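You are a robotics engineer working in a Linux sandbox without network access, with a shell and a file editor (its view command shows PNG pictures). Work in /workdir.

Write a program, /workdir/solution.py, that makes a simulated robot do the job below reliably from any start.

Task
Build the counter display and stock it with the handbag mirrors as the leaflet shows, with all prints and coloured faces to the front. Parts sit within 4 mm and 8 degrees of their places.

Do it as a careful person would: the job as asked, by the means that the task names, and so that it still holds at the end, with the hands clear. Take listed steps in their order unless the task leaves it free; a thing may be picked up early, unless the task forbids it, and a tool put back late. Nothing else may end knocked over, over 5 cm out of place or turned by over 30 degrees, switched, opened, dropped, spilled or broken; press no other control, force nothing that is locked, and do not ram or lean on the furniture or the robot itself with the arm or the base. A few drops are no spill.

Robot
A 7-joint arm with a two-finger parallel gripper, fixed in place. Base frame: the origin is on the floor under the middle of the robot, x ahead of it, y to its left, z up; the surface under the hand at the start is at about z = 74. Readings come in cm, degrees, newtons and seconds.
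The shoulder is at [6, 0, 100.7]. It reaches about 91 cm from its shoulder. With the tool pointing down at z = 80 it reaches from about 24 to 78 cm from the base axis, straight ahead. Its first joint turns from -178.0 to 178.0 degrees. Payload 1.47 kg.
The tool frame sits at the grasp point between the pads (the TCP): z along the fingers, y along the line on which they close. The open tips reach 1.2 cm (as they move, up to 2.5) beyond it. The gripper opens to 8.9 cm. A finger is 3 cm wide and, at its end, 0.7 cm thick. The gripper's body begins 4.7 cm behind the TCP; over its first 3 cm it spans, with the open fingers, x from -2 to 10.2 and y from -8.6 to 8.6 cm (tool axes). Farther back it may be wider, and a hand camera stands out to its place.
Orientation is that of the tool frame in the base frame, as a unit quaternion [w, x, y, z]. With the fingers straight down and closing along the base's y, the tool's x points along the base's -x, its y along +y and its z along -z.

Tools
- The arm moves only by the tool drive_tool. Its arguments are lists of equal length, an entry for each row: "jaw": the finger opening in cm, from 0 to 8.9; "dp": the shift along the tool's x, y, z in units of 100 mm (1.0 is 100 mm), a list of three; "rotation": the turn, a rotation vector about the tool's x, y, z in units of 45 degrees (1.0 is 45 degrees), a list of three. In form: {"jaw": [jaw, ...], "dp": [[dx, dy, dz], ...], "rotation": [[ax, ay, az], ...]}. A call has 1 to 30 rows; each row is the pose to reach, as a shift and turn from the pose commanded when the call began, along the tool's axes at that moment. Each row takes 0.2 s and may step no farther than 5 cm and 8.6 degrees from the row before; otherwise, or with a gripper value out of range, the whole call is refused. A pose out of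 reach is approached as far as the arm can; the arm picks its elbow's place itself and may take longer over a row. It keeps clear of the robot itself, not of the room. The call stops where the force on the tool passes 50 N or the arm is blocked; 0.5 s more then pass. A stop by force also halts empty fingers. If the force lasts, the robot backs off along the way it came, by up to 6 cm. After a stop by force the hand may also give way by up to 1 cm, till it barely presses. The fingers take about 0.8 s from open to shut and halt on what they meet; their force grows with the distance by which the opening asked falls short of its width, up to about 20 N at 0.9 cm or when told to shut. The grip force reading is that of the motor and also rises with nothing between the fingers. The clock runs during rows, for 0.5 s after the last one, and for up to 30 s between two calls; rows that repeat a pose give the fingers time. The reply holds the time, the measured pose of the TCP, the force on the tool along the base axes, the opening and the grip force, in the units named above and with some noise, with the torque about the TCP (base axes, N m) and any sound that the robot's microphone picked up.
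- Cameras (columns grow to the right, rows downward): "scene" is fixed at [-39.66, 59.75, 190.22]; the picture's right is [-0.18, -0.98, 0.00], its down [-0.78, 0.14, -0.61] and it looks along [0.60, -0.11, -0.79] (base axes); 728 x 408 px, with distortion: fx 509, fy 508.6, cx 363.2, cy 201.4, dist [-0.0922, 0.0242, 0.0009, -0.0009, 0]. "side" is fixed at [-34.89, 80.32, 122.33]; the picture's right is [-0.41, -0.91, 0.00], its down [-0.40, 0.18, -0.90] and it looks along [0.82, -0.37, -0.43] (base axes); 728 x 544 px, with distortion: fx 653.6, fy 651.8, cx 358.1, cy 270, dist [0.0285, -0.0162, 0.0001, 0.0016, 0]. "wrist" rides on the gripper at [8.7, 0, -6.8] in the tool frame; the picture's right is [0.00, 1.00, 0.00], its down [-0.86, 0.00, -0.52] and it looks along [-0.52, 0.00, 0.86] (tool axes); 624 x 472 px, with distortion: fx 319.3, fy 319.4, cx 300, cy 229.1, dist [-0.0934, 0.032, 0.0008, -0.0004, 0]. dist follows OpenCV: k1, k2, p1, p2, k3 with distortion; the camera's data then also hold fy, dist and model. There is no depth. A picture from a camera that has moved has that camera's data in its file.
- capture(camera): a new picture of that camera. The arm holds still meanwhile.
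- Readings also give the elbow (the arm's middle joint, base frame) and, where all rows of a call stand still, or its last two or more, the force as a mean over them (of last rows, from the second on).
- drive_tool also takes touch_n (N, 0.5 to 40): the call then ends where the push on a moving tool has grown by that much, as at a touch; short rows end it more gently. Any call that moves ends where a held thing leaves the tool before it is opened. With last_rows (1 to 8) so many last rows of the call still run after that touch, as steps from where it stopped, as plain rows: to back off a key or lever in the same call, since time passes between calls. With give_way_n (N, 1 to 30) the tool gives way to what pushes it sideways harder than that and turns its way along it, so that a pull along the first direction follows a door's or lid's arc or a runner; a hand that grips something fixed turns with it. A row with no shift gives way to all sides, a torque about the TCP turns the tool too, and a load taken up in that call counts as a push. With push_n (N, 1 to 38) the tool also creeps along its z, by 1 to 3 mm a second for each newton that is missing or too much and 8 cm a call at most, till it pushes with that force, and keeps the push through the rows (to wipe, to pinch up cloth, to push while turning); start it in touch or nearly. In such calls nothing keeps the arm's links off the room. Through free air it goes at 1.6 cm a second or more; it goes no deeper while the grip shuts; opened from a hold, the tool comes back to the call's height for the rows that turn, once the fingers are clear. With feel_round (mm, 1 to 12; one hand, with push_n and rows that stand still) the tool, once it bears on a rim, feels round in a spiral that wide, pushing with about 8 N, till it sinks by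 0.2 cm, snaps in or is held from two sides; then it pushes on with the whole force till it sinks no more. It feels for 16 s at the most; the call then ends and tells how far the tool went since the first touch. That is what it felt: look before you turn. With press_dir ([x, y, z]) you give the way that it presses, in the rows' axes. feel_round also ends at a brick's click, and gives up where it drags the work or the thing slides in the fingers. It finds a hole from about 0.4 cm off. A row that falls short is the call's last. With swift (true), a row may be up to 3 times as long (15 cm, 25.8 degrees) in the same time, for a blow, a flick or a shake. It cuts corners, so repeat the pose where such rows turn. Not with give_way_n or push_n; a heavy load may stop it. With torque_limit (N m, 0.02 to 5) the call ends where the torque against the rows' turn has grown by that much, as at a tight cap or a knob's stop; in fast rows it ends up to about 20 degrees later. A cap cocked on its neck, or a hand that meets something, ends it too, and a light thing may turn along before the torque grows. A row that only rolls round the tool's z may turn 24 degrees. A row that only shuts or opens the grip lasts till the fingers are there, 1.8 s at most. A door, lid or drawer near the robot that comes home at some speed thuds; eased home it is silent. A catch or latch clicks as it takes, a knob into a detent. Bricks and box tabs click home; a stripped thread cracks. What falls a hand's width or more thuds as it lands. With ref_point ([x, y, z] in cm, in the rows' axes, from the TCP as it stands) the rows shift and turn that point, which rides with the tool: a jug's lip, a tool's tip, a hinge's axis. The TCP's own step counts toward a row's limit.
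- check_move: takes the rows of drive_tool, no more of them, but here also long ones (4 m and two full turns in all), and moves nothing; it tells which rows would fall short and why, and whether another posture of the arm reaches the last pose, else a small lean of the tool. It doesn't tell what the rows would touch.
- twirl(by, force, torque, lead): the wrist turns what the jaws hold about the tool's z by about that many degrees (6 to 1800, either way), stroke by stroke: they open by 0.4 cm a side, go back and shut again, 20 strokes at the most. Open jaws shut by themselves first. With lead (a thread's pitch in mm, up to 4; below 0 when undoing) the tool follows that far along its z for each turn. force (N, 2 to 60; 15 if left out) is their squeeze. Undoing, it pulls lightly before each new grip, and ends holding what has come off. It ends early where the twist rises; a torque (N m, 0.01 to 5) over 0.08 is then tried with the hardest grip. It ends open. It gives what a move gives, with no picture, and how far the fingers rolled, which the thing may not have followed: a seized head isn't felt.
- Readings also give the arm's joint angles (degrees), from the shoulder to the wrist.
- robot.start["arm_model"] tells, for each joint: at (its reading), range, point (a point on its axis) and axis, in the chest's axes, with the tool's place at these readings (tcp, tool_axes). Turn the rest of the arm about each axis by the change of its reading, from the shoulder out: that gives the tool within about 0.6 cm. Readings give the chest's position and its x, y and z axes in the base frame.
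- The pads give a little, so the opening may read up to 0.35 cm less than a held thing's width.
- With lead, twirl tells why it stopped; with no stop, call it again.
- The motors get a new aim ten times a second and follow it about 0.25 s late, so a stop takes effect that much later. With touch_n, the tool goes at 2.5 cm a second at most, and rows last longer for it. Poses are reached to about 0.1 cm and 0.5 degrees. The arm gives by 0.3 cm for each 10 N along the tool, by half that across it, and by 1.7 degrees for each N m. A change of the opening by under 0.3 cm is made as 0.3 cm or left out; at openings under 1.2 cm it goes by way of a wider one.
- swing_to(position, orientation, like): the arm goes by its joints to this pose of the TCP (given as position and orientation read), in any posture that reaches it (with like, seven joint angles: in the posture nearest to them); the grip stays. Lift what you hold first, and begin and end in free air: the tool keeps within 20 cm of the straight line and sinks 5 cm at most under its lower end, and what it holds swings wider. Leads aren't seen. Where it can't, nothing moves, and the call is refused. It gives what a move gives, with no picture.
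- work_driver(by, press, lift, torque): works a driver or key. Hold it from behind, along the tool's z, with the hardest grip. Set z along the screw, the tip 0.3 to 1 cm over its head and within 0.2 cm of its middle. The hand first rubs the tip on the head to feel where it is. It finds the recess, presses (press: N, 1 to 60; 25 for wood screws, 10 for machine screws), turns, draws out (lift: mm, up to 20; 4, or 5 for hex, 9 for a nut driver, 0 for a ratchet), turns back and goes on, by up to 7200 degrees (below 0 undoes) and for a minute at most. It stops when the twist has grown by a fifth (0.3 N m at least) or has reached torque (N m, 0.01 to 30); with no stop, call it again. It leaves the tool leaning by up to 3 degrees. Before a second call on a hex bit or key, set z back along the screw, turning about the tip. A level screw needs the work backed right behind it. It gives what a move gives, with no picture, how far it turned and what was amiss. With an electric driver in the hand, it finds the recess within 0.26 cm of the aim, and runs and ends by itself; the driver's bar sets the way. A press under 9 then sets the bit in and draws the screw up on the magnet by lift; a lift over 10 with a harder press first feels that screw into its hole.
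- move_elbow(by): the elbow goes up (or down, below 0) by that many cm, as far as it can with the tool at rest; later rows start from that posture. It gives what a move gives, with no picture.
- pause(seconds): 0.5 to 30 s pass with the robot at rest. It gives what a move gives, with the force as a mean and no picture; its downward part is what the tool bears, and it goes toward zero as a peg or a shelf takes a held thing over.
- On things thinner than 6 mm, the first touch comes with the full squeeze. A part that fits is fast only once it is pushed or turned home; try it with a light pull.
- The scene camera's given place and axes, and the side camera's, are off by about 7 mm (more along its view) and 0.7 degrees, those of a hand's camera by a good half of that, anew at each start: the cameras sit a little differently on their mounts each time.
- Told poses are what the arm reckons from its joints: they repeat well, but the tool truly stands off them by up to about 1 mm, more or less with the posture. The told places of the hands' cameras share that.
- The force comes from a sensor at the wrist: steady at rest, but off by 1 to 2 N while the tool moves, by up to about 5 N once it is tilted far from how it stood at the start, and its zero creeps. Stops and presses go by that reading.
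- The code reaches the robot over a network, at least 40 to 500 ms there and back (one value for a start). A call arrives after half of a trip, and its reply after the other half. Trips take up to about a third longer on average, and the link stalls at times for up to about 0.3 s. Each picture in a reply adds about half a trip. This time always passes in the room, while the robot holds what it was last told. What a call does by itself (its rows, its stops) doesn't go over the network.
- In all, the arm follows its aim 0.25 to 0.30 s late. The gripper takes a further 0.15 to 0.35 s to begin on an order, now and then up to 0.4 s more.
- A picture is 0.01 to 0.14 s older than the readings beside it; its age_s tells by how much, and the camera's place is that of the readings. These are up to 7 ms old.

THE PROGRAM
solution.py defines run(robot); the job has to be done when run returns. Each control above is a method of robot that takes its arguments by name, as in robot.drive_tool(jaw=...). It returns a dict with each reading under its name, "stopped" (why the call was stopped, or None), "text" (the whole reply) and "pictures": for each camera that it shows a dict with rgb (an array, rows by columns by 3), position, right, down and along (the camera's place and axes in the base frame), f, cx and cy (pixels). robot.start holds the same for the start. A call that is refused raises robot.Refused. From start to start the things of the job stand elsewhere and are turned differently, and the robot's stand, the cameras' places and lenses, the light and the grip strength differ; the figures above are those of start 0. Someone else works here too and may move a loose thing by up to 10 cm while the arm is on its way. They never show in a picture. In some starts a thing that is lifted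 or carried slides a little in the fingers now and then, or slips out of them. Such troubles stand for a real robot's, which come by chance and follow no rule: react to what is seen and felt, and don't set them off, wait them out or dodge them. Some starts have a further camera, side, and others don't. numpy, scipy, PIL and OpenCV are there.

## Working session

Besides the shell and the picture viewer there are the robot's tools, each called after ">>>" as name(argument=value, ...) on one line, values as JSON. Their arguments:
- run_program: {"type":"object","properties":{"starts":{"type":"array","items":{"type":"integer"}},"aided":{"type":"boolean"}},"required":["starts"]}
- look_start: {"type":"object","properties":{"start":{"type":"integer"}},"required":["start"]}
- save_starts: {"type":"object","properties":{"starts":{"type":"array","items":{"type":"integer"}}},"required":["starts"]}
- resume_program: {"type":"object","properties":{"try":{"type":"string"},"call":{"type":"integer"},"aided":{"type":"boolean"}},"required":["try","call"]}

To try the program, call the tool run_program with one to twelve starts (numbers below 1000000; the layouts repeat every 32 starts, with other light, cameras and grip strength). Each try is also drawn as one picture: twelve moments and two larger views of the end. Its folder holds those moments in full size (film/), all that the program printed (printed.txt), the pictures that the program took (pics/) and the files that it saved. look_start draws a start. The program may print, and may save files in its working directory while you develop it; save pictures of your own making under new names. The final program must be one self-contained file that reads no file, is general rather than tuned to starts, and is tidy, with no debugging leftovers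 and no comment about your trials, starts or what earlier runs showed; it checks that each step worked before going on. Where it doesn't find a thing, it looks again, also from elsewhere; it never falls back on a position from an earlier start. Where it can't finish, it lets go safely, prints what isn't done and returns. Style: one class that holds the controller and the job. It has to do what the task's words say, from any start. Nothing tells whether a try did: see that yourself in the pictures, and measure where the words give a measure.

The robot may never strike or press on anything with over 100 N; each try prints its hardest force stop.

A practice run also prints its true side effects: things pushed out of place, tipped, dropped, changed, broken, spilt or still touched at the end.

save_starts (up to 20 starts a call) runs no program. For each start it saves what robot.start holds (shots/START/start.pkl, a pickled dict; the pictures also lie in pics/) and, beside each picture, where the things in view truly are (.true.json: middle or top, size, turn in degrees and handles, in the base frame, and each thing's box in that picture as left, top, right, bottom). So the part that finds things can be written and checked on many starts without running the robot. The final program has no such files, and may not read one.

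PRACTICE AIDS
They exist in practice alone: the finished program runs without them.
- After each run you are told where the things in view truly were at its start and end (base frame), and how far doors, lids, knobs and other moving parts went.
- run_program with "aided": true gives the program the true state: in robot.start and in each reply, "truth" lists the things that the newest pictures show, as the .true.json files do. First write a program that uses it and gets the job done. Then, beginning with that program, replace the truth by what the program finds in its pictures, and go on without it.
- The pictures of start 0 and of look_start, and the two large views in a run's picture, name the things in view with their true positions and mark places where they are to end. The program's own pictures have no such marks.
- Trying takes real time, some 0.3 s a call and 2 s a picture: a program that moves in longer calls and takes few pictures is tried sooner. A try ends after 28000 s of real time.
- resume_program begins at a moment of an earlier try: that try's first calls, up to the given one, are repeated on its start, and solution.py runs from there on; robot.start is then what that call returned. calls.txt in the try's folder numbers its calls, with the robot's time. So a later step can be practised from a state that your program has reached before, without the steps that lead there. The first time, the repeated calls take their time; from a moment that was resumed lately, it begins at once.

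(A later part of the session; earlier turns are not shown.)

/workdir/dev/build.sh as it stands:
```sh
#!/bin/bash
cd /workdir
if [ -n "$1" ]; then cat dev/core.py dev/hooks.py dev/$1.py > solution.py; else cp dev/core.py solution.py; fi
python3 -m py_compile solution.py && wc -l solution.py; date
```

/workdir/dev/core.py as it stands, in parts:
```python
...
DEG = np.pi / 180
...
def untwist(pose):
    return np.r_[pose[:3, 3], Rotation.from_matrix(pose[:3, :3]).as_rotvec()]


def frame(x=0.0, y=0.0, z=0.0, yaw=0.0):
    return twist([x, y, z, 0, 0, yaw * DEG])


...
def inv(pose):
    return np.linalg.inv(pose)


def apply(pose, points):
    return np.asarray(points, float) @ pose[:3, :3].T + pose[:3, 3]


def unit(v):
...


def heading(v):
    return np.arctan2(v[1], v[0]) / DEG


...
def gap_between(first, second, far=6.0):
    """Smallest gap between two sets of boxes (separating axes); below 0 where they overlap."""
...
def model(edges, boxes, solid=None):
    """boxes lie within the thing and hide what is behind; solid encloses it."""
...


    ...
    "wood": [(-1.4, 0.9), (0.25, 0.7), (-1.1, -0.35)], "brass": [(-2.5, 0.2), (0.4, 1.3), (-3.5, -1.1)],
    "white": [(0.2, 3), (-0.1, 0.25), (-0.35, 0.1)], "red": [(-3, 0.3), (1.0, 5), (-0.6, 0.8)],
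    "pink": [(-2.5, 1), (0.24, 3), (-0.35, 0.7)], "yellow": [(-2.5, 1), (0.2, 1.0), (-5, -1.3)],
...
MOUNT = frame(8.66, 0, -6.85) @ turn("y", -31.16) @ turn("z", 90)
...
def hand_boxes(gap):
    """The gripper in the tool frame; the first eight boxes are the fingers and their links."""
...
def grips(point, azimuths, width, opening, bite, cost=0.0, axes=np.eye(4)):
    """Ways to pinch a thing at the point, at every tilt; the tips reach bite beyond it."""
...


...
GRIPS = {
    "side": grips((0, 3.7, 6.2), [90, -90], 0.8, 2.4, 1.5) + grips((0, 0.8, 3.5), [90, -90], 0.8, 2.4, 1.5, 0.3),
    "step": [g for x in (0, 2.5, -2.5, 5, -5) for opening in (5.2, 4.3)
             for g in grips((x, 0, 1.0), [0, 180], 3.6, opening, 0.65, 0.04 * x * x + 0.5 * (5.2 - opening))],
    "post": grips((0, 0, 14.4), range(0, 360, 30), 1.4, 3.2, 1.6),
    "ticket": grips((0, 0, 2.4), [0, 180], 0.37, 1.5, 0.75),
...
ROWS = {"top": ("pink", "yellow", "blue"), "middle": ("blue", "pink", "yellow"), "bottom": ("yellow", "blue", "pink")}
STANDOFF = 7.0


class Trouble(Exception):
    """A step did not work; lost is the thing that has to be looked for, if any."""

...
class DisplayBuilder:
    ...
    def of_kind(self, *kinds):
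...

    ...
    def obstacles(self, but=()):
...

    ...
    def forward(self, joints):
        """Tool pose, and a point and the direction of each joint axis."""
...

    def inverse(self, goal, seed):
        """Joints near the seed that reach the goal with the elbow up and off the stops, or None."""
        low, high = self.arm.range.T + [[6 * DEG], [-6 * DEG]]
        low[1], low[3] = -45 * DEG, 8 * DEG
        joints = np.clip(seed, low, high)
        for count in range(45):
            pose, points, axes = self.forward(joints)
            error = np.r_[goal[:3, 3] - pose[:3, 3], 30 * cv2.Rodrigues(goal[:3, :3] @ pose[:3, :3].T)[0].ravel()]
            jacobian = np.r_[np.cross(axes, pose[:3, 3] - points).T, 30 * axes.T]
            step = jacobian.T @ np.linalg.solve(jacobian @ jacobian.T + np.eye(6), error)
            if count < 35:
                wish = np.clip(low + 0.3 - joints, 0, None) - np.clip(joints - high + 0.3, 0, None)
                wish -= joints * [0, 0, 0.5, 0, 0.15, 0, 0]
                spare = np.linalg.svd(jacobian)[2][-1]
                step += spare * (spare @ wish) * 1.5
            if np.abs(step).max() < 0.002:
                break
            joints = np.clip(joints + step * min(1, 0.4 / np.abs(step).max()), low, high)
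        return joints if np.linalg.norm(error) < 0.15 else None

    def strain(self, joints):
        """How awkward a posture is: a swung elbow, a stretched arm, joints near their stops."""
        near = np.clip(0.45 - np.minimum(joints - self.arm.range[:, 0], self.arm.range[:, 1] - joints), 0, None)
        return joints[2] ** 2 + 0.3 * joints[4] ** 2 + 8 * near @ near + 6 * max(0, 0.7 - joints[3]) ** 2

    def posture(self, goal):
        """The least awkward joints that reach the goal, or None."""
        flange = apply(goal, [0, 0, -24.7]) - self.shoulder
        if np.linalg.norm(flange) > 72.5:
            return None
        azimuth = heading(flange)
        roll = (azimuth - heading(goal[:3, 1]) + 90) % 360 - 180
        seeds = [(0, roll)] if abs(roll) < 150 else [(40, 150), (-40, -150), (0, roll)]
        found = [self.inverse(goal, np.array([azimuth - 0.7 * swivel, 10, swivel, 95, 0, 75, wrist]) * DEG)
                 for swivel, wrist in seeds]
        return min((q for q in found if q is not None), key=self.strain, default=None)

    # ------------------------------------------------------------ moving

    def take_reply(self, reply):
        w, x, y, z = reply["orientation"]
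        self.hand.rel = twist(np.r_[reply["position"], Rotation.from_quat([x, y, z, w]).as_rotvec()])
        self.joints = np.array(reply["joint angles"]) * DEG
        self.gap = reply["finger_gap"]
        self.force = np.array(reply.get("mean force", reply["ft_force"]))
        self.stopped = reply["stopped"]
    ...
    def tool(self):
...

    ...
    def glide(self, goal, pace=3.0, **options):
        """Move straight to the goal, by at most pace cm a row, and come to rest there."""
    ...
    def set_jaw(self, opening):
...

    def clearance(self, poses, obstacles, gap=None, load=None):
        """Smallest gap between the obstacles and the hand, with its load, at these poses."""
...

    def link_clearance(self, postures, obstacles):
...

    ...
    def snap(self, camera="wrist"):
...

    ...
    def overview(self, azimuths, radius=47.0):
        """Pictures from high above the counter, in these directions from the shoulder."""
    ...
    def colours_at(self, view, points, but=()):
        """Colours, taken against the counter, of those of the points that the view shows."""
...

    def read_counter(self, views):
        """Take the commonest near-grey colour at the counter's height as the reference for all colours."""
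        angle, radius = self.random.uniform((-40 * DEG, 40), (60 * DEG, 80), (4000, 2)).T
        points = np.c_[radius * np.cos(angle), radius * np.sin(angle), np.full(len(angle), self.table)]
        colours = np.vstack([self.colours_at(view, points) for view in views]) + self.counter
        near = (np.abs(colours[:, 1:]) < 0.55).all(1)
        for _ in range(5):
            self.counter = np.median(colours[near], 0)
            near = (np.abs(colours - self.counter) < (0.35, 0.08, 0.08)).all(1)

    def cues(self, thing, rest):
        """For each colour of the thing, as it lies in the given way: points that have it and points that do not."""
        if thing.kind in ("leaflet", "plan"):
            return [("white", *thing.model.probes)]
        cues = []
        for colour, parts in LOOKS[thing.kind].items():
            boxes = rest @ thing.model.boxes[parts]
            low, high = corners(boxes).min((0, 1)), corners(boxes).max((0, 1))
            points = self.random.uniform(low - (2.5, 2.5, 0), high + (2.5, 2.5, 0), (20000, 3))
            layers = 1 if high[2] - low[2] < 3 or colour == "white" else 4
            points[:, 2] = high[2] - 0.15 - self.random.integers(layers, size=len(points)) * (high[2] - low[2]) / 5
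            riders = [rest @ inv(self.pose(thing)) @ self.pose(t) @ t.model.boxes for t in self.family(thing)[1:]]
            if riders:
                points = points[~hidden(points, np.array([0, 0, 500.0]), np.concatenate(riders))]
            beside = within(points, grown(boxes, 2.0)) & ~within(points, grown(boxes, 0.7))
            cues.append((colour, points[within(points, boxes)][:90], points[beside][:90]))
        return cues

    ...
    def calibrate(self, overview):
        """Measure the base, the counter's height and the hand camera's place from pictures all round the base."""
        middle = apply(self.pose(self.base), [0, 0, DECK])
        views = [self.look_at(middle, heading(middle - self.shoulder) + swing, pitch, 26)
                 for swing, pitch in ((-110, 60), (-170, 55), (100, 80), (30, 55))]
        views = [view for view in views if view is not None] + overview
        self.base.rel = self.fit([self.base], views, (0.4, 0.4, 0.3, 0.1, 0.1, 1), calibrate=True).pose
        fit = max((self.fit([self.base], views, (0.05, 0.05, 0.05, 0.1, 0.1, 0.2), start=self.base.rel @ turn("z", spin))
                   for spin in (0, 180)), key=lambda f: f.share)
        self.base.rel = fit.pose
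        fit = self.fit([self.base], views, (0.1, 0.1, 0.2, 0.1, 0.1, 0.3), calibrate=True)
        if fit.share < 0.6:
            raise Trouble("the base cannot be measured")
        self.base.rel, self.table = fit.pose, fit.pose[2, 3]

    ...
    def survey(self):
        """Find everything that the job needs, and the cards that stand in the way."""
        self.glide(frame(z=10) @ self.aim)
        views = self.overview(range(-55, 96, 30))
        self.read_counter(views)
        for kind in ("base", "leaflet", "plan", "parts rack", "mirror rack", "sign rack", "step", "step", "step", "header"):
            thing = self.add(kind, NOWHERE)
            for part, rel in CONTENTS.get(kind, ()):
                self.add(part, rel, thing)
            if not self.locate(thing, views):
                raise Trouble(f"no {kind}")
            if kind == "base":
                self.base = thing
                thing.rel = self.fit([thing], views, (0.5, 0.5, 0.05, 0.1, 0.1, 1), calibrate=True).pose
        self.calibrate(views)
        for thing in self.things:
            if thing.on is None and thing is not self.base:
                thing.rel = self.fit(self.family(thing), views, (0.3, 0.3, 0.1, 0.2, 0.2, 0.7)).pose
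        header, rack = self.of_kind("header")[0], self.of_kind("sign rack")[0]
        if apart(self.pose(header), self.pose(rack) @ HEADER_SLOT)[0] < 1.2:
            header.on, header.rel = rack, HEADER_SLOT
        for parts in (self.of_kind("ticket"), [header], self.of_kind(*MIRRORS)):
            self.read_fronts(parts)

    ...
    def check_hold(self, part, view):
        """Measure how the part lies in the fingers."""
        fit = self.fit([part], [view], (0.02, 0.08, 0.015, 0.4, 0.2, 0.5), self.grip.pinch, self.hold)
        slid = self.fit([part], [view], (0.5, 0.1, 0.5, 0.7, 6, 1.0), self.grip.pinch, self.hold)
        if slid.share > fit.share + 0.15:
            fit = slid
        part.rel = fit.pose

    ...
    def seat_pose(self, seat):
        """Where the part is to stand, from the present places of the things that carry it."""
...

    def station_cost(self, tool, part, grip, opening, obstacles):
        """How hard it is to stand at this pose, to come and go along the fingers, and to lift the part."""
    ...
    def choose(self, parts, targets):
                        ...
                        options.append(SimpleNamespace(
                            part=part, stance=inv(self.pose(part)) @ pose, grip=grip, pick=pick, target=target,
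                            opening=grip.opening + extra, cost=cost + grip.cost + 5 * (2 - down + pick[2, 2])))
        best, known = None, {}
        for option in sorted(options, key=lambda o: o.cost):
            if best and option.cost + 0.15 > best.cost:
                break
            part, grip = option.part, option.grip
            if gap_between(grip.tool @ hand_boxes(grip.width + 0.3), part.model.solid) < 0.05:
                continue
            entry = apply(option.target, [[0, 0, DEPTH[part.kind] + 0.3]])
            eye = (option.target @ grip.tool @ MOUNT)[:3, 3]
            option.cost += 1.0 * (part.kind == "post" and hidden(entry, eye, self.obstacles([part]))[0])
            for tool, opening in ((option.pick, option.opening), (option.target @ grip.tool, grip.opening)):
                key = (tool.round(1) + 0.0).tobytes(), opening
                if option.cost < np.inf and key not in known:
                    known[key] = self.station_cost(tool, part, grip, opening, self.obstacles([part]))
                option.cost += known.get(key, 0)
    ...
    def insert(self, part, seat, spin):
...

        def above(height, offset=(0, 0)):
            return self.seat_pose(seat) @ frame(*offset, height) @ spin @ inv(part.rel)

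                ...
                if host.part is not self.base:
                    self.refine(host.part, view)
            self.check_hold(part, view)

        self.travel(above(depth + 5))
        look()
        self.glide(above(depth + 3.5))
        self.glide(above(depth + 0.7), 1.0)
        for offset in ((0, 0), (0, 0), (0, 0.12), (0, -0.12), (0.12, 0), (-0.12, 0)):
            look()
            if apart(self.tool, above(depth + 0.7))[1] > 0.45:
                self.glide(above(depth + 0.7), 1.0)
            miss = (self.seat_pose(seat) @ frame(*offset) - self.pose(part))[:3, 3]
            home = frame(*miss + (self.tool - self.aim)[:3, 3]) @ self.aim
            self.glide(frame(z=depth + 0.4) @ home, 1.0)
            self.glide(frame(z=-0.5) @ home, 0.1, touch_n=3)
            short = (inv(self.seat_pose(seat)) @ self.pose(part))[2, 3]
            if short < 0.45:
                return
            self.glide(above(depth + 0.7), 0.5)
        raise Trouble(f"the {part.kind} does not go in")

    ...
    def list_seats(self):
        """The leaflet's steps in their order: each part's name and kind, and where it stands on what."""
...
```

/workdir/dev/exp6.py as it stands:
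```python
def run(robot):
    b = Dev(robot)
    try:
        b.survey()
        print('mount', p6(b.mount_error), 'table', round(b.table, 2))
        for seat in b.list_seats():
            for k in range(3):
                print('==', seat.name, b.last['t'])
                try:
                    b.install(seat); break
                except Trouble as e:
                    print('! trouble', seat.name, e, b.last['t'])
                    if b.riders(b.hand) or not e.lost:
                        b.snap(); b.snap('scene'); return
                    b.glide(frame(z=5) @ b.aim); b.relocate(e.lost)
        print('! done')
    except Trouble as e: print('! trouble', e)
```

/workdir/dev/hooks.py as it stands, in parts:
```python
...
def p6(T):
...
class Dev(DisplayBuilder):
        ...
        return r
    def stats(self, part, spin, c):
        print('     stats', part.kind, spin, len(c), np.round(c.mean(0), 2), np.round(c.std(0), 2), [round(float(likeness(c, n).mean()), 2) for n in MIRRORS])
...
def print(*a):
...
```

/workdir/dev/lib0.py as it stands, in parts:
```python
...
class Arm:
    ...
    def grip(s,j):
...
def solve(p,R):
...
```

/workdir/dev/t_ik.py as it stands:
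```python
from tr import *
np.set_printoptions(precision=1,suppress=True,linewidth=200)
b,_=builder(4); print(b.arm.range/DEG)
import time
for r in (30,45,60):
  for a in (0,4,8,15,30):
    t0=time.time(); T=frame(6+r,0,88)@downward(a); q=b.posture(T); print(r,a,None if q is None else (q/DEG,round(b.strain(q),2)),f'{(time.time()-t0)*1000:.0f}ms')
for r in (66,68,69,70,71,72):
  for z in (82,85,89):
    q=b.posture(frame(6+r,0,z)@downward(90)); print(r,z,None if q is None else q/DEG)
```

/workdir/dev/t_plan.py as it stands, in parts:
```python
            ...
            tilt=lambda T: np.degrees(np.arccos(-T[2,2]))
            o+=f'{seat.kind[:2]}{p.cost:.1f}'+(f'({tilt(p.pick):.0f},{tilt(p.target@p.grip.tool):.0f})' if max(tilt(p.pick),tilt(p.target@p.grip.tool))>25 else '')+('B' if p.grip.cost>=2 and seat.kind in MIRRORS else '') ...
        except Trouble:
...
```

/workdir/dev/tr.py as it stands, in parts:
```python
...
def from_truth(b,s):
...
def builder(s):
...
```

```bash
cd /workdir/dev && python3 - <<'E'
s=open('core.py').read()
a=s.index('    def inverse(self, goal, seed):'); b=s.index('    # ------------------------------------------------------------ moving')
s=s[:a]+'''    def inverse(self, goal, seed):
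        """Joints near the seed that reach the goal with the elbow up and off the stops, or None."""
        low, high = self.arm.range.T + [[10 * DEG], [-10 * DEG]]
        low[1], low[3] = -60 * DEG, 25 * DEG
        joints = np.clip(seed, low, high)
        for count in range(40):
            pose, points, axes = self.forward(joints)
            error = np.r_[goal[:3, 3] - pose[:3, 3], 30 * cv2.Rodrigues(goal[:3, :3] @ pose[:3, :3].T)[0].ravel()]
            jacobian = np.r_[np.cross(axes, pose[:3, 3] - points).T, 30 * axes.T]
            free = np.ones(7)
            for _ in range(2):
                step = free * (jacobian.T @ np.linalg.solve(jacobian * free @ jacobian.T + np.eye(6), error))
                free *= ~((joints <= low) & (step < 0) | (joints >= high) & (step > 0))
            if count < 25 and free.all():
                spare = np.linalg.svd(jacobian)[2][-1]
                step -= spare * (spare @ (joints * [0, 0, 0.7, 0, 0.2, 0, 0]))
            step = np.clip(joints + step * min(1, 0.4 / max(np.abs(step).max(), 1e-9)), low, high) - joints
            if np.abs(step).max() < 0.002:
                break
            joints = joints + step
        return joints if np.linalg.norm(error) < 0.15 else None

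    def strain(self, joints):
        """How awkward a posture is: a swung elbow, a stretched arm, joints near their stops."""
        near = np.clip(0.45 - np.minimum(joints - self.arm.range[:, 0], self.arm.range[:, 1] - joints), 0, None)
        return 0.3 * (joints[2] ** 2 + joints[4] ** 2) + 6 * near @ near + 6 * max(0, 0.8 - joints[3]) ** 2

    def posture(self, goal):
        """The least awkward joints that reach the goal, or None."""
        flange = apply(goal, [0, 0, -24.7]) - self.shoulder
        if np.linalg.norm(flange) > 72.5:
            return None
        azimuth = heading(flange)
        roll = (azimuth - heading(goal[:3, 1]) + 90) % 360 - 180
        seeds = [(0, roll)] if abs(roll) < 140 else [(60, 165), (-60, -165), (-60, 165), (60, -165), (0, roll)]
        found = [self.inverse(goal, np.array([azimuth - 0.7 * swivel, 15, swivel, 110, 0, 60, wrist]) * DEG)
                 for swivel, wrist in seeds]
        return min((q for q in found if q is not None), key=self.strain, default=None)

'''+s[b:]
s=s.replace('''    "side": grips((0, 3.7, 6.2), [90, -90], 0.8, 2.4, 1.5) + grips((0, 0.8, 3.5), [90, -90], 0.8, 2.4, 1.5, 0.3),''',
'''    "side": grips((0, 3.7, 6.2), [90, -90], 0.8, 2.4, 1.5) + grips((0, 0.8, 3.5), [90, -90], 0.8, 2.4, 1.5, 0.3)
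            + grips((0, 4.2, 6.9), [0, 180], 4.2, 5.4, 0.8, 0.6),''')
s=s.replace('''            if gap_between(grip.tool @ hand_boxes(grip.width + 0.3), part.model.solid) < 0.05:
                continue''','''            if min(gap_between(grip.tool @ hand_boxes(gap), part.model.solid) for gap in (grip.width + 0.3, grip.opening)) < 0.05:
                continue''')
open('core.py','w').write(s)
E
python3 t_ik.py | head -16 | cut -c1-120; (python3 t_plan.py "(0,1,8,24,26,29)" > ../tmp/o1.txt &  python3 t_plan.py "(4,9,18,19,28,3)" > ../tmp/o2.txt; wait); cat ../tmp/o1.txt ../tmp/o2.txt
```

```text
[[-175.  175.]
 [-116.  118.]
 [-175.  175.]
 [  -3.  181.]
 [-175.  175.]
 [ -95.  178.]
 [-175.  175.]]
30 0 (array([-29.3, -30.6,  29.8, 157.2,  18.9,  51.5, 165. ]), np.float64(0.58)) 20ms
30 4 (array([-21.9, -28.9,  22.4, 157.5,  13.8,  50.4, 165. ]), np.float64(0.53)) 10ms
30 8 (array([-14.1, -27.7,  14.4, 157.7,   8.8,  49.6, 165. ]), np.float64(0.49)) 16ms
30 15 (array([ -0.3, -26.9,   0.3, 157.8,   0.2,  49.2, 164.8]), np.float64(0.46)) 15ms
30 30 (array([ -0.3, -26.9,   0.3, 157.8,   0.2,  49.2, 149.8]), np.float64(0.01)) 16ms
45 0 (array([ 78.1,  15.8, -80.5, 128.3,  20.3,  50.8, 164.8]), np.float64(1.07)) 25ms
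45 4 (array([ 100.6,  -60. ,  -83.7,  123.7,  -61.5,   78.5, -140.8]), np.float64(0.99)) 29ms
45 8 (array([ 67.2,   7.5, -68.2, 128.8,   9.3,  48.8, 165. ]), np.float64(0.89)) 10ms
45 15 (array([  0.2,   2.8,  -0.3, 129. ,   0. ,  48.2, 165. ]), np.float64(0.45)) 13ms
 0 si0.3 si0.9 st0.5 st0.6 st0.6 po0.4 po1.5(30,30) ti2.1 he0.4 pi0.5 ye0.5 bl0.5 bl0.5 pi0.5 ye0.5 ye0.5 bl0.5 pi0.5  11s
 1 si0.3 si0.9 st0.5 st0.6 st0.6 po0.4 po0.8 ti2.1 he0.3 pi0.5 ye0.5 bl0.5 bl0.5 pi0.5 ye0.5 ye0.5 bl0.5 pi0.5  12s
 8 si0.4 siXXX st0.5 st0.6 st0.6 po0.3 po0.4 ti2.1 he0.1 pi0.5 ye0.5 bl0.5 bl0.5 pi0.5 ye0.5 ye0.5 bl0.5 pi0.5  9s
24 si0.4 siXXX st0.5 st0.6 st0.6 po0.4 po1.5(30,30) ti2.1 he0.2 pi0.5 ye0.5 bl0.5 bl0.5 pi0.5 ye0.5 ye0.5 bl0.5 pi0.5  9s
26 si0.6 siXXX st0.5 st0.6 st0.6 po0.4 po0.8 ti2.1 he0.2 pi0.5 ye0.5 bl0.5 bl0.5 pi0.5 ye0.5 ye0.5 bl0.6 pi0.5  8s
29 si0.3 si0.9 st0.5 st0.6 st0.6 po0.4 po0.8 ti2.1 he0.2 pi0.6 ye0.7 bl0.8 bl0.6 pi0.7 ye0.8 ye0.5 bl0.7 pi0.7  6s
 4 si0.3 si0.3 st0.5 st0.6 st0.6 po0.3 po0.3 ti2.1 he1.7 pi0.8 ye0.8 bl0.8 bl0.9 pi0.9 ye0.8 ye0.9 bl1.0 pi0.8  8s
 9 si0.3 si0.3 st0.5 st0.6 st0.6 po0.3 po0.2 ti2.2 he0.1 pi0.8 ye0.8 bl0.6 bl0.9 pi0.7 ye0.6 ye1.1 bl1.0 pi0.8  6s
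18 si0.3 si0.3 st0.5 st0.6 st0.6 po0.3 po0.4 ti2.1 he0.6 pi0.8 ye0.8 bl0.7 bl0.9 pi0.8 ye0.8 ye0.8 bl0.8 pi0.7  9s
19 si0.3 si0.3 st0.5 st1.1 st1.9 po0.4 po0.8 ti2.1 he0.8 pi0.8 ye0.8 bl0.7 bl0.9 pi0.8 ye0.8 ye0.8 bl0.8 pi0.7  15s
28 si0.3 si0.3 st0.5 st0.9 st0.6 po0.4 po0.8 ti2.2 he0.1 pi0.6 ye0.9 bl1.0 bl0.7 pi0.8 ye0.9 ye0.6 bl0.7 pi0.8  8s
 3 si0.3 si0.3 st0.5 st0.7 st0.6 po0.3 po0.2 ti2.2 he0.2 pi0.7 ye0.6 bl0.5 bl0.8 pi0.6 ye0.6 ye1.1 bl0.8 pi0.7  7s
```

```bash
cd /workdir/dev && cat > t_dbg.py <<'E'
from tr import *
np.set_printoptions(precision=1,suppress=True,linewidth=200)
for s in eval(sys.argv[1]):
  b,_=builder(s); from_truth(b,s)
  S=b.of_kind('side'); b.things.remove(S[0]); part=S[1]; obs=b.obstacles([part]); tg=b.seat_pose(b.list_seats()[1]); print(s)
  for g in GRIPS['side']:
    T=b.pose(part)@g.tool
    if T[2,2]<-.7 and g.width>1 and (q:=b.posture(T)) is not None:
        print((g.tool@g.pinch)[:3,3],g.tool[:3,0],'r %.1f'%np.linalg.norm(T[:2,3]-[6,0]),'room %.2f'%b.clearance([T],obs,g.opening,[]),'self %.2f'%gap_between(g.tool@hand_boxes(g.opening),part.model.solid),b.station_cost(T,part,g,g.opening,obs),b.station_cost(tg@g.tool,part,g,g.opening,obs))
E
python3 t_dbg.py "(8,24,26)"
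```

```text
8
[0.  4.2 6.9] [-0.8  0.   0.6] r 72.2 room 2.83 self 0.28 inf inf
[0.  4.2 6.9] [-0.9  0.   0.5] r 72.2 room 2.67 self 0.28 inf inf
[0.  4.2 6.9] [-0.9  0.   0.3] r 72.3 room 0.69 self 0.31 inf 0.1259604583842215
[0.  4.2 6.9] [-1.   0.   0.2] r 72.3 room -1.06 self 0.43 inf 0.10412715756098082
[0.  4.2 6.9] [ 1.  -0.  -0.2] r 72.3 room 3.08 self 0.43 inf 0.042005592648025857
[0.  4.2 6.9] [ 0.9 -0.  -0.3] r 72.3 room 3.18 self 0.31 inf inf
[0.  4.2 6.9] [ 0.9 -0.  -0.5] r 72.2 room 3.19 self 0.28 inf inf
[0.  4.2 6.9] [ 0.8 -0.  -0.6] r 72.2 room 3.25 self 0.28 inf inf
24
[0.  4.2 6.9] [-0.8  0.   0.6] r 76.0 room 2.83 self 0.28 0.144111597597886 inf
[0.  4.2 6.9] [-0.9  0.   0.5] r 76.1 room 2.67 self 0.28 0.20390623328439705 inf
[0.  4.2 6.9] [ 0.9 -0.  -0.5] r 76.1 room 3.19 self 0.28 0.18965633623043904 inf
[0.  4.2 6.9] [ 0.8 -0.  -0.6] r 76.0 room 3.25 self 0.28 0.13567745131596948 inf
26
```

```bash
cd /workdir/dev && cat > t_dbg.py <<'E'
from tr import *
np.set_printoptions(precision=1,suppress=True,linewidth=200)
for s in eval(sys.argv[1]):
  b,_=builder(s); from_truth(b,s)
  S=b.of_kind('side'); part=S[1]; print(s,b.pose(S[0])[:3,3],b.pose(part)[:3,3],heading(b.pose(part)[:,0]),'base',b.pose(b.base)[:3,3],heading(b.pose(b.base)[:,0])); b.things.remove(S[0]);  obs=b.obstacles([part])
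  for g in GRIPS['side']:
    T=b.pose(part)@g.tool
    if T[2,2]<-.7 and g.width>1 and T[:2,2]@T[:2,3]>0:
        q=b.posture(T); o=''
        for seat in b.list_seats()[:2]:
            U=b.seat_pose(seat)@g.tool; qq=b.posture(U); o+=f' | flange {np.linalg.norm(apply(U,[0,0,-24.7])-b.shoulder):.1f} {None if qq is None else (qq/DEG).round()}'
        print(g.tool[:3,0],'flange %.1f'%np.linalg.norm(apply(T,[0,0,-24.7])-b.shoulder),None if q is None else ((q/DEG).round(),b.inverse(T@frame(z=-7),q) is not None,round(b.link_clearance([q],obs),1)),o)
E
python3 t_dbg.py "(8,24,26)"
```

```text
8 [32.9 62.1 76.6] [28.4 64.4 76.6] -26.999999999999993 base [38.1 35.4 74. ] 21.0
[-0.8  0.   0.6] flange 72.2 (array([  55.,   72.,    9.,   31.,   32.,   82., -101.]), False, 6.0)  | flange 54.8 [  48.   27.    2.  105.   17.   85. -159.] | flange 75.3 None
[-0.9  0.   0.5] flange 72.1 (array([ 58.,  68.,   7.,  35.,  24.,  79., -97.]), False, 6.0)  | flange 51.7 [  50.   19.    1.  114.   15.   74. -157.] | flange 71.9 None
[-0.9  0.   0.3] flange 72.1 (array([ 62.,  67.,   4.,  34.,  16.,  79., -92.]), False, 6.0)  | flange 48.4 [  53.   11.    1.  123.   12.   63. -154.] | flange 68.3 [  42.   51.    2.   61.    6.   87. -159.]
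[-1.   0.   0.2] flange 72.4 (array([ 66.,  70.,   2.,  26.,   8.,  83., -87.]), False, np.float64(4.0))  | flange 45.0 [  57.    4.    0.  132.    7.   52. -149.] | flange 64.4 [  44.   39.    1.   80.    4.   70. -157.]
[ 1. -0. -0.] flange 72.9 None  | flange 41.6 [ 60.  -1.   0. 140.  -0.  41.  39.] | flange 60.3 [47. 31. -0. 94. -0. 54. 26.]
[ 1.  -0.  -0.2] flange 72.4 (array([66., 70.,  2., 27.,  8., 82., 93.]), False, np.float64(4.0))  | flange 45.0 [ 57.   4.   0. 132.   7.  52.  31.] | flange 64.4 [44. 39.  1. 80.  4. 70. 22.]
[ 0.9 -0.  -0.3] flange 72.1 (array([62., 67.,  4., 34., 16., 79., 88.]), False, 6.0)  | flange 48.4 [ 53.  11.   1. 123.  12.  63.  26.] | flange 68.3 [43. 50.  1. 61.  6. 87. 21.]
[ 0.9 -0.  -0.5] flange 72.1 (array([58., 68.,  7., 35., 24., 79., 83.]), False, 6.0)  | flange 51.7 [ 50.  19.   1. 114.  15.  74.  23.] | flange 71.9 None
[ 0.8 -0.  -0.6] flange 72.2 (array([55., 72.,  9., 31., 32., 82., 79.]), False, 6.0)  | flange 54.8 [ 48.  27.   2. 105.  17.  85.  21.] | flange 75.3 None
24 [36.6 63.5 76.6] [33.4 67.3 76.6] -49.00000000000001 base [43.5 44.7 74. ] 55.0
[-0.8  0.   0.6] flange 70.9 (array([ 52.,  65.,  10.,  47.,  34.,  63., -90.]), True, 6.0)  | flange 63.9 [ 78.  50. -36.  74.  19. 104. 165.] | flange 86.3 None
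[-0.9  0.   0.5] flange 72.0 (array([ 56.,  68.,   7.,  36.,  24.,  68., -81.]), True, 6.0)  | flange 60.3 [ 84.  40. -39.  89.  19.  89. 165.] | flange 82.6 None
[-0.9  0.   0.3] flange 73.4 None  | flange 56.4 [ 91.  32. -43. 103.  19.  75. 165.] | flange 78.6 None
[-1.   0.   0.2] flange 75.1 None  | flange 52.2 [ 99.  24. -49. 115.  20.  61. 164.] | flange 74.4 None
[ 1. -0. -0.] flange 76.9 None  | flange 47.7 [ 54.  10.  -0. 127.   0.  44.  -1.] | flange 69.9 [54. 54.  0. 55. -0. 70. -1.]
[ 1.  -0.  -0.2] flange 75.1 None  | flange 52.2 [ 54.  16.  -0. 115.  -0.  58.  -1.] | flange 74.4 None
[ 0.9 -0.  -0.3] flange 73.4 None  | flange 56.4 [ 54.  25.  -0. 103.  -0.  72.  -1.] | flange 78.6 None
[ 0.9 -0.  -0.5] flange 72.0 (array([56., 68.,  7., 36., 24., 68., 99.]), True, 6.0)  | flange 60.3 [54. 34. -0. 90. -0. 86. -1.] | flange 82.6 None
[ 0.8 -0.  -0.6] flange 70.9 (array([52., 65., 10., 47., 34., 63., 90.]), True, 6.0)  | flange 63.9 [ 54.  44.  -0.  75.  -0. 101.  -1.] | flange 86.3 None
26 [40.5 64.  76.6] [36.1 66.4 76.6] -29.000000000000004 base [42.4 42.1 74. ] -137.0
[-0.9  0.   0.3] flange 77.3 None  | flange 58.0 [ 45.  32.  -0. 101.  -1.  27.   2.] | flange 35.9 [ 45.  -3.   0. 152.  -4.  12.   5.]
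[-1.   0.   0.2] flange 77.4 None  | flange 62.5 [45. 37. -0. 87. -0. 45.  2.] | flange 40.5 [ 45.  -0.  -0. 143.  -1.  28.   3.]
[ 1. -0. -0.] flange 77.6 None  | flange 67.1 [  24.   51.   34.   69.  -28.   68. -165.] | flange 45.0 [ -24.   15.   70.  132.  -20.   45. -163.]
[ 1.  -0.  -0.2] flange 77.4 None  | flange 62.5 [  24.   41.   26.   87.  -23.   48. -165.] | flange 40.5 [136.  14. -90. 142.  26.  31. 163.]
[ 0.9 -0.  -0.3] flange 77.3 None  | flange 58.0 [  28.   34.   18.  100.  -20.   29. -165.] | flange 35.9 [  91.   -5.  -48.  151.  -16.   12. -165.]
```

```bash
cd /workdir/dev && python3 - <<'E'
s=open('core.py').read()
s=s.replace('''    "side": grips((0, 3.7, 6.2), [90, -90], 0.8, 2.4, 1.5) + grips((0, 0.8, 3.5), [90, -90], 0.8, 2.4, 1.5, 0.3)
''','''    "side": [g for y, z, bite, cost in ((3.7, 6.2, 1.5, 0), (0.8, 3.5, 1.5, 0.3), (-1.4, 3.0, 1.3, 0.4), (-3.6, 1.6, 0.6, 0.8))
             for g in grips((0, y, z), [90, -90], 0.8, 2.4, bite, cost)]
''')
s=s.replace('''        return 0.3 * (joints[2] ** 2 + joints[4] ** 2) + 6 * near @ near + 6 * max(0, 0.8 - joints[3]) ** 2''','''        swung = 0.3 * (joints[2] ** 2 + joints[4] ** 2) + 2 * (np.sin(joints[1]) * np.sin(joints[2])) ** 2
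        return swung + 6 * near @ near + 6 * max(0, 0.8 - joints[3]) ** 2''')
open('core.py','w').write(s)
E
sed -i "s/o+=f'{seat.kind\[:2\]}{p.cost:.1f}'+/o+=f'{seat.kind[:2]}{p.cost:.1f}'+(f'[{(p.grip.tool@p.grip.pinch)[1,3]:.1f}]' if seat.kind=='side' else '')+/" t_plan.py
(python3 t_plan.py "range(16)" > ../tmp/o1.txt &  python3 t_plan.py "range(16,32)" > ../tmp/o2.txt; wait); cat ../tmp/o1.txt ../tmp/o2.txt | grep "XXX\|B \|(\|\[[-04]" | cut -c1-150
```

```text
 0 si0.3[3.7] si0.9[4.2] st0.5 st0.6 st0.6 po0.4 po1.6(30,30) ti2.1 he0.4 pi0.5 ye0.5 bl0.5 bl0.5 pi0.5 ye0.5 ye0.5 bl0.5 pi0.5  8s
 1 si0.3[3.7] si0.9[4.2] st0.5 st0.6 st0.6 po0.4 po0.8 ti2.1 he0.3 pi0.5 ye0.5 bl0.5 bl0.5 pi0.5 ye0.5 ye0.5 bl0.5 pi0.5  7s
 5 si0.3[3.7] si0.5[3.7] st0.5 st0.6 st0.6 po0.3 po0.2 ti2.1 he1.6(30,30) pi0.5 ye0.5 bl0.5 bl0.5 pi0.5 ye0.5 ye0.5 bl0.5 pi0.5  5s
 8 si0.4[3.7] si1.9[-3.6] st0.5 st0.6 st0.6 po0.3 po0.4 ti2.1 he0.1 pi0.5 ye0.5 bl0.5 bl0.5 pi0.5 ye0.5 ye0.5 bl0.5 pi0.5  5s
24 si0.4[3.7] si1.9[-3.6] st0.5 st0.6 st0.6 po0.4 po1.5(30,30) ti2.1 he0.2 pi0.5 ye0.5 bl0.5 bl0.5 pi0.5 ye0.5 ye0.5 bl0.5 pi0.5  11s
26 si0.6[3.7] si1.9[-3.6] st0.5 st0.6 st0.6 po0.4 po0.8 ti2.1 he0.2 pi0.5 ye0.5 bl0.5 bl0.5 pi0.5 ye0.5 ye0.5 bl0.6 pi0.5  7s
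29 si0.3[3.7] si0.9[4.2] st0.5 st0.6 st0.6 po0.4 po0.8 ti2.1 he0.2 pi0.6 ye0.7 bl0.8 bl0.6 pi0.7 ye0.8 ye0.5 bl0.7 pi0.7  5s
```

```bash
cd /workdir/dev && python3 - <<'E'
s=open('core.py').read()
a=s.index('    def read_counter(self, views):'); b=s.index('    def cues(self')
s=s[:a]+'''    def read_counter(self, views, centre, reach):
        """Take the commonest near-grey colour on the counter round the centre as the reference for all colours."""
        points = np.c_[centre + self.random.uniform(-reach, reach, (4000, 2)), np.full(4000, self.table)]
        colours = np.vstack([self.colours_at(view, points) for view in views]) + self.counter
        near = (np.abs(colours[:, 1:]) < 0.4).all(1)
        for _ in range(5):
            self.counter = np.median(colours[near], 0)
            near = (np.abs(colours - self.counter) < (0.35, 0.08, 0.08)).all(1)

'''+s[b:]
s=s.replace("self.read_counter(views)\n","self.read_counter(views, self.tool_at_start, 25)\n").replace("self.tool_at_start","np.array([55, 5])")
s=s.replace('''0.1, 0.1, 1), calibrate=True).pose
        self.calibrate(views)''','''0.1, 0.1, 1), calibrate=True).pose
                self.read_counter(views, thing.rel[:2, 3] + 4 * unit(thing.rel[:2, 3]), 20)
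        self.calibrate(views)''')
s=s.replace('''"white": [(0.2, 3), (-0.1, 0.25), (-0.35, 0.1)]''','''"white": [(0.15, 3), (-0.2, 0.25), (-0.35, 0.25)]''')
s=s.replace('''        if slid.share > fit.share + 0.15:
            fit = slid
''','''        d = untwist(inv(self.grip.pinch) @ slid.pose @ inv(self.hold) @ self.grip.pinch)
        ray = unit((self.grip.pinch - MOUNT)[:3, 3])
        self.note(f"across {np.cross(ray, d[:3])[1]:.2f} along {ray @ d[:3]:.2f} turn {d[4] / DEG:.1f} gain {slid.share - fit.share:.2f}")
        if slid.share > fit.share + 0.15 and abs(np.cross(ray, d[:3])[1]) > 0.15:
            fit = slid
''')
s=s.replace('''        for offset in ((0, 0), (0, 0), (0, 0.12), (0, -0.12), (0.12, 0), (-0.12, 0)):''','''        for offset in SEARCH:''')
s=s.replace('''            miss = (self.seat_pose(seat) @ frame(*offset) - self.pose(part))[:3, 3]
''','''            across = self.tool[:3, 1]
            miss = (self.seat_pose(seat) - self.pose(part))[:3, 3] + offset[0] * np.cross([0, 0, 1], across) + offset[1] * across
''')
s=s.replace('''        def above(height, offset=(0, 0)):
            return self.seat_pose(seat) @ frame(*offset, height) @ spin @ inv(part.rel)''','''        def above(height):
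            return self.seat_pose(seat) @ frame(z=height) @ spin @ inv(part.rel)''')
s=s.replace('''0.1, touch_n=3)''','''0.1, touch_n=5)''')
s=s.replace('''STANDOFF = 7.0
''','''STANDOFF = 7.0
# Where a seat is felt for, in cm along the pads and across them.
SEARCH = 0.11 * np.array([(0, 0), (1, 0), (-1, 0), (0, 1), (0, -1), (1, 1), (-1, -1), (1, -1), (-1, 1),
                          (2.2, 0), (-2.2, 0), (0, 2), (0, -2), (3.4, 0), (-3.4, 0)])
''')
open('core.py','w').write(s)
h=open('hooks.py').read()
h=h.replace("    def stats(","    def note(self, *a): print('     note', *a)\n    def stats(")
open('hooks.py','w').write(h)
e=open('exp6.py').read()
e=e.replace("b.snap(); b.snap('scene'); return","""print('! at', p6(b.tool)[:3], 'gap', b.gap); b.snap(); b.snap('scene'); b.robot.pause(seconds=2)
                        b.set_jaw(8); b.things = [t for t in b.things if t.on is not b.hand]; a = heading(b.tool[:3, 3] - b.shoulder); b.glide(frame(z=5) @ b.aim); b.overview((a - 15, a + 15), 40); return""")
open('exp6.py','w').write(e)
E
./build.sh exp6
```

```text
1278 solution.py
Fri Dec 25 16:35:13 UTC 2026
```

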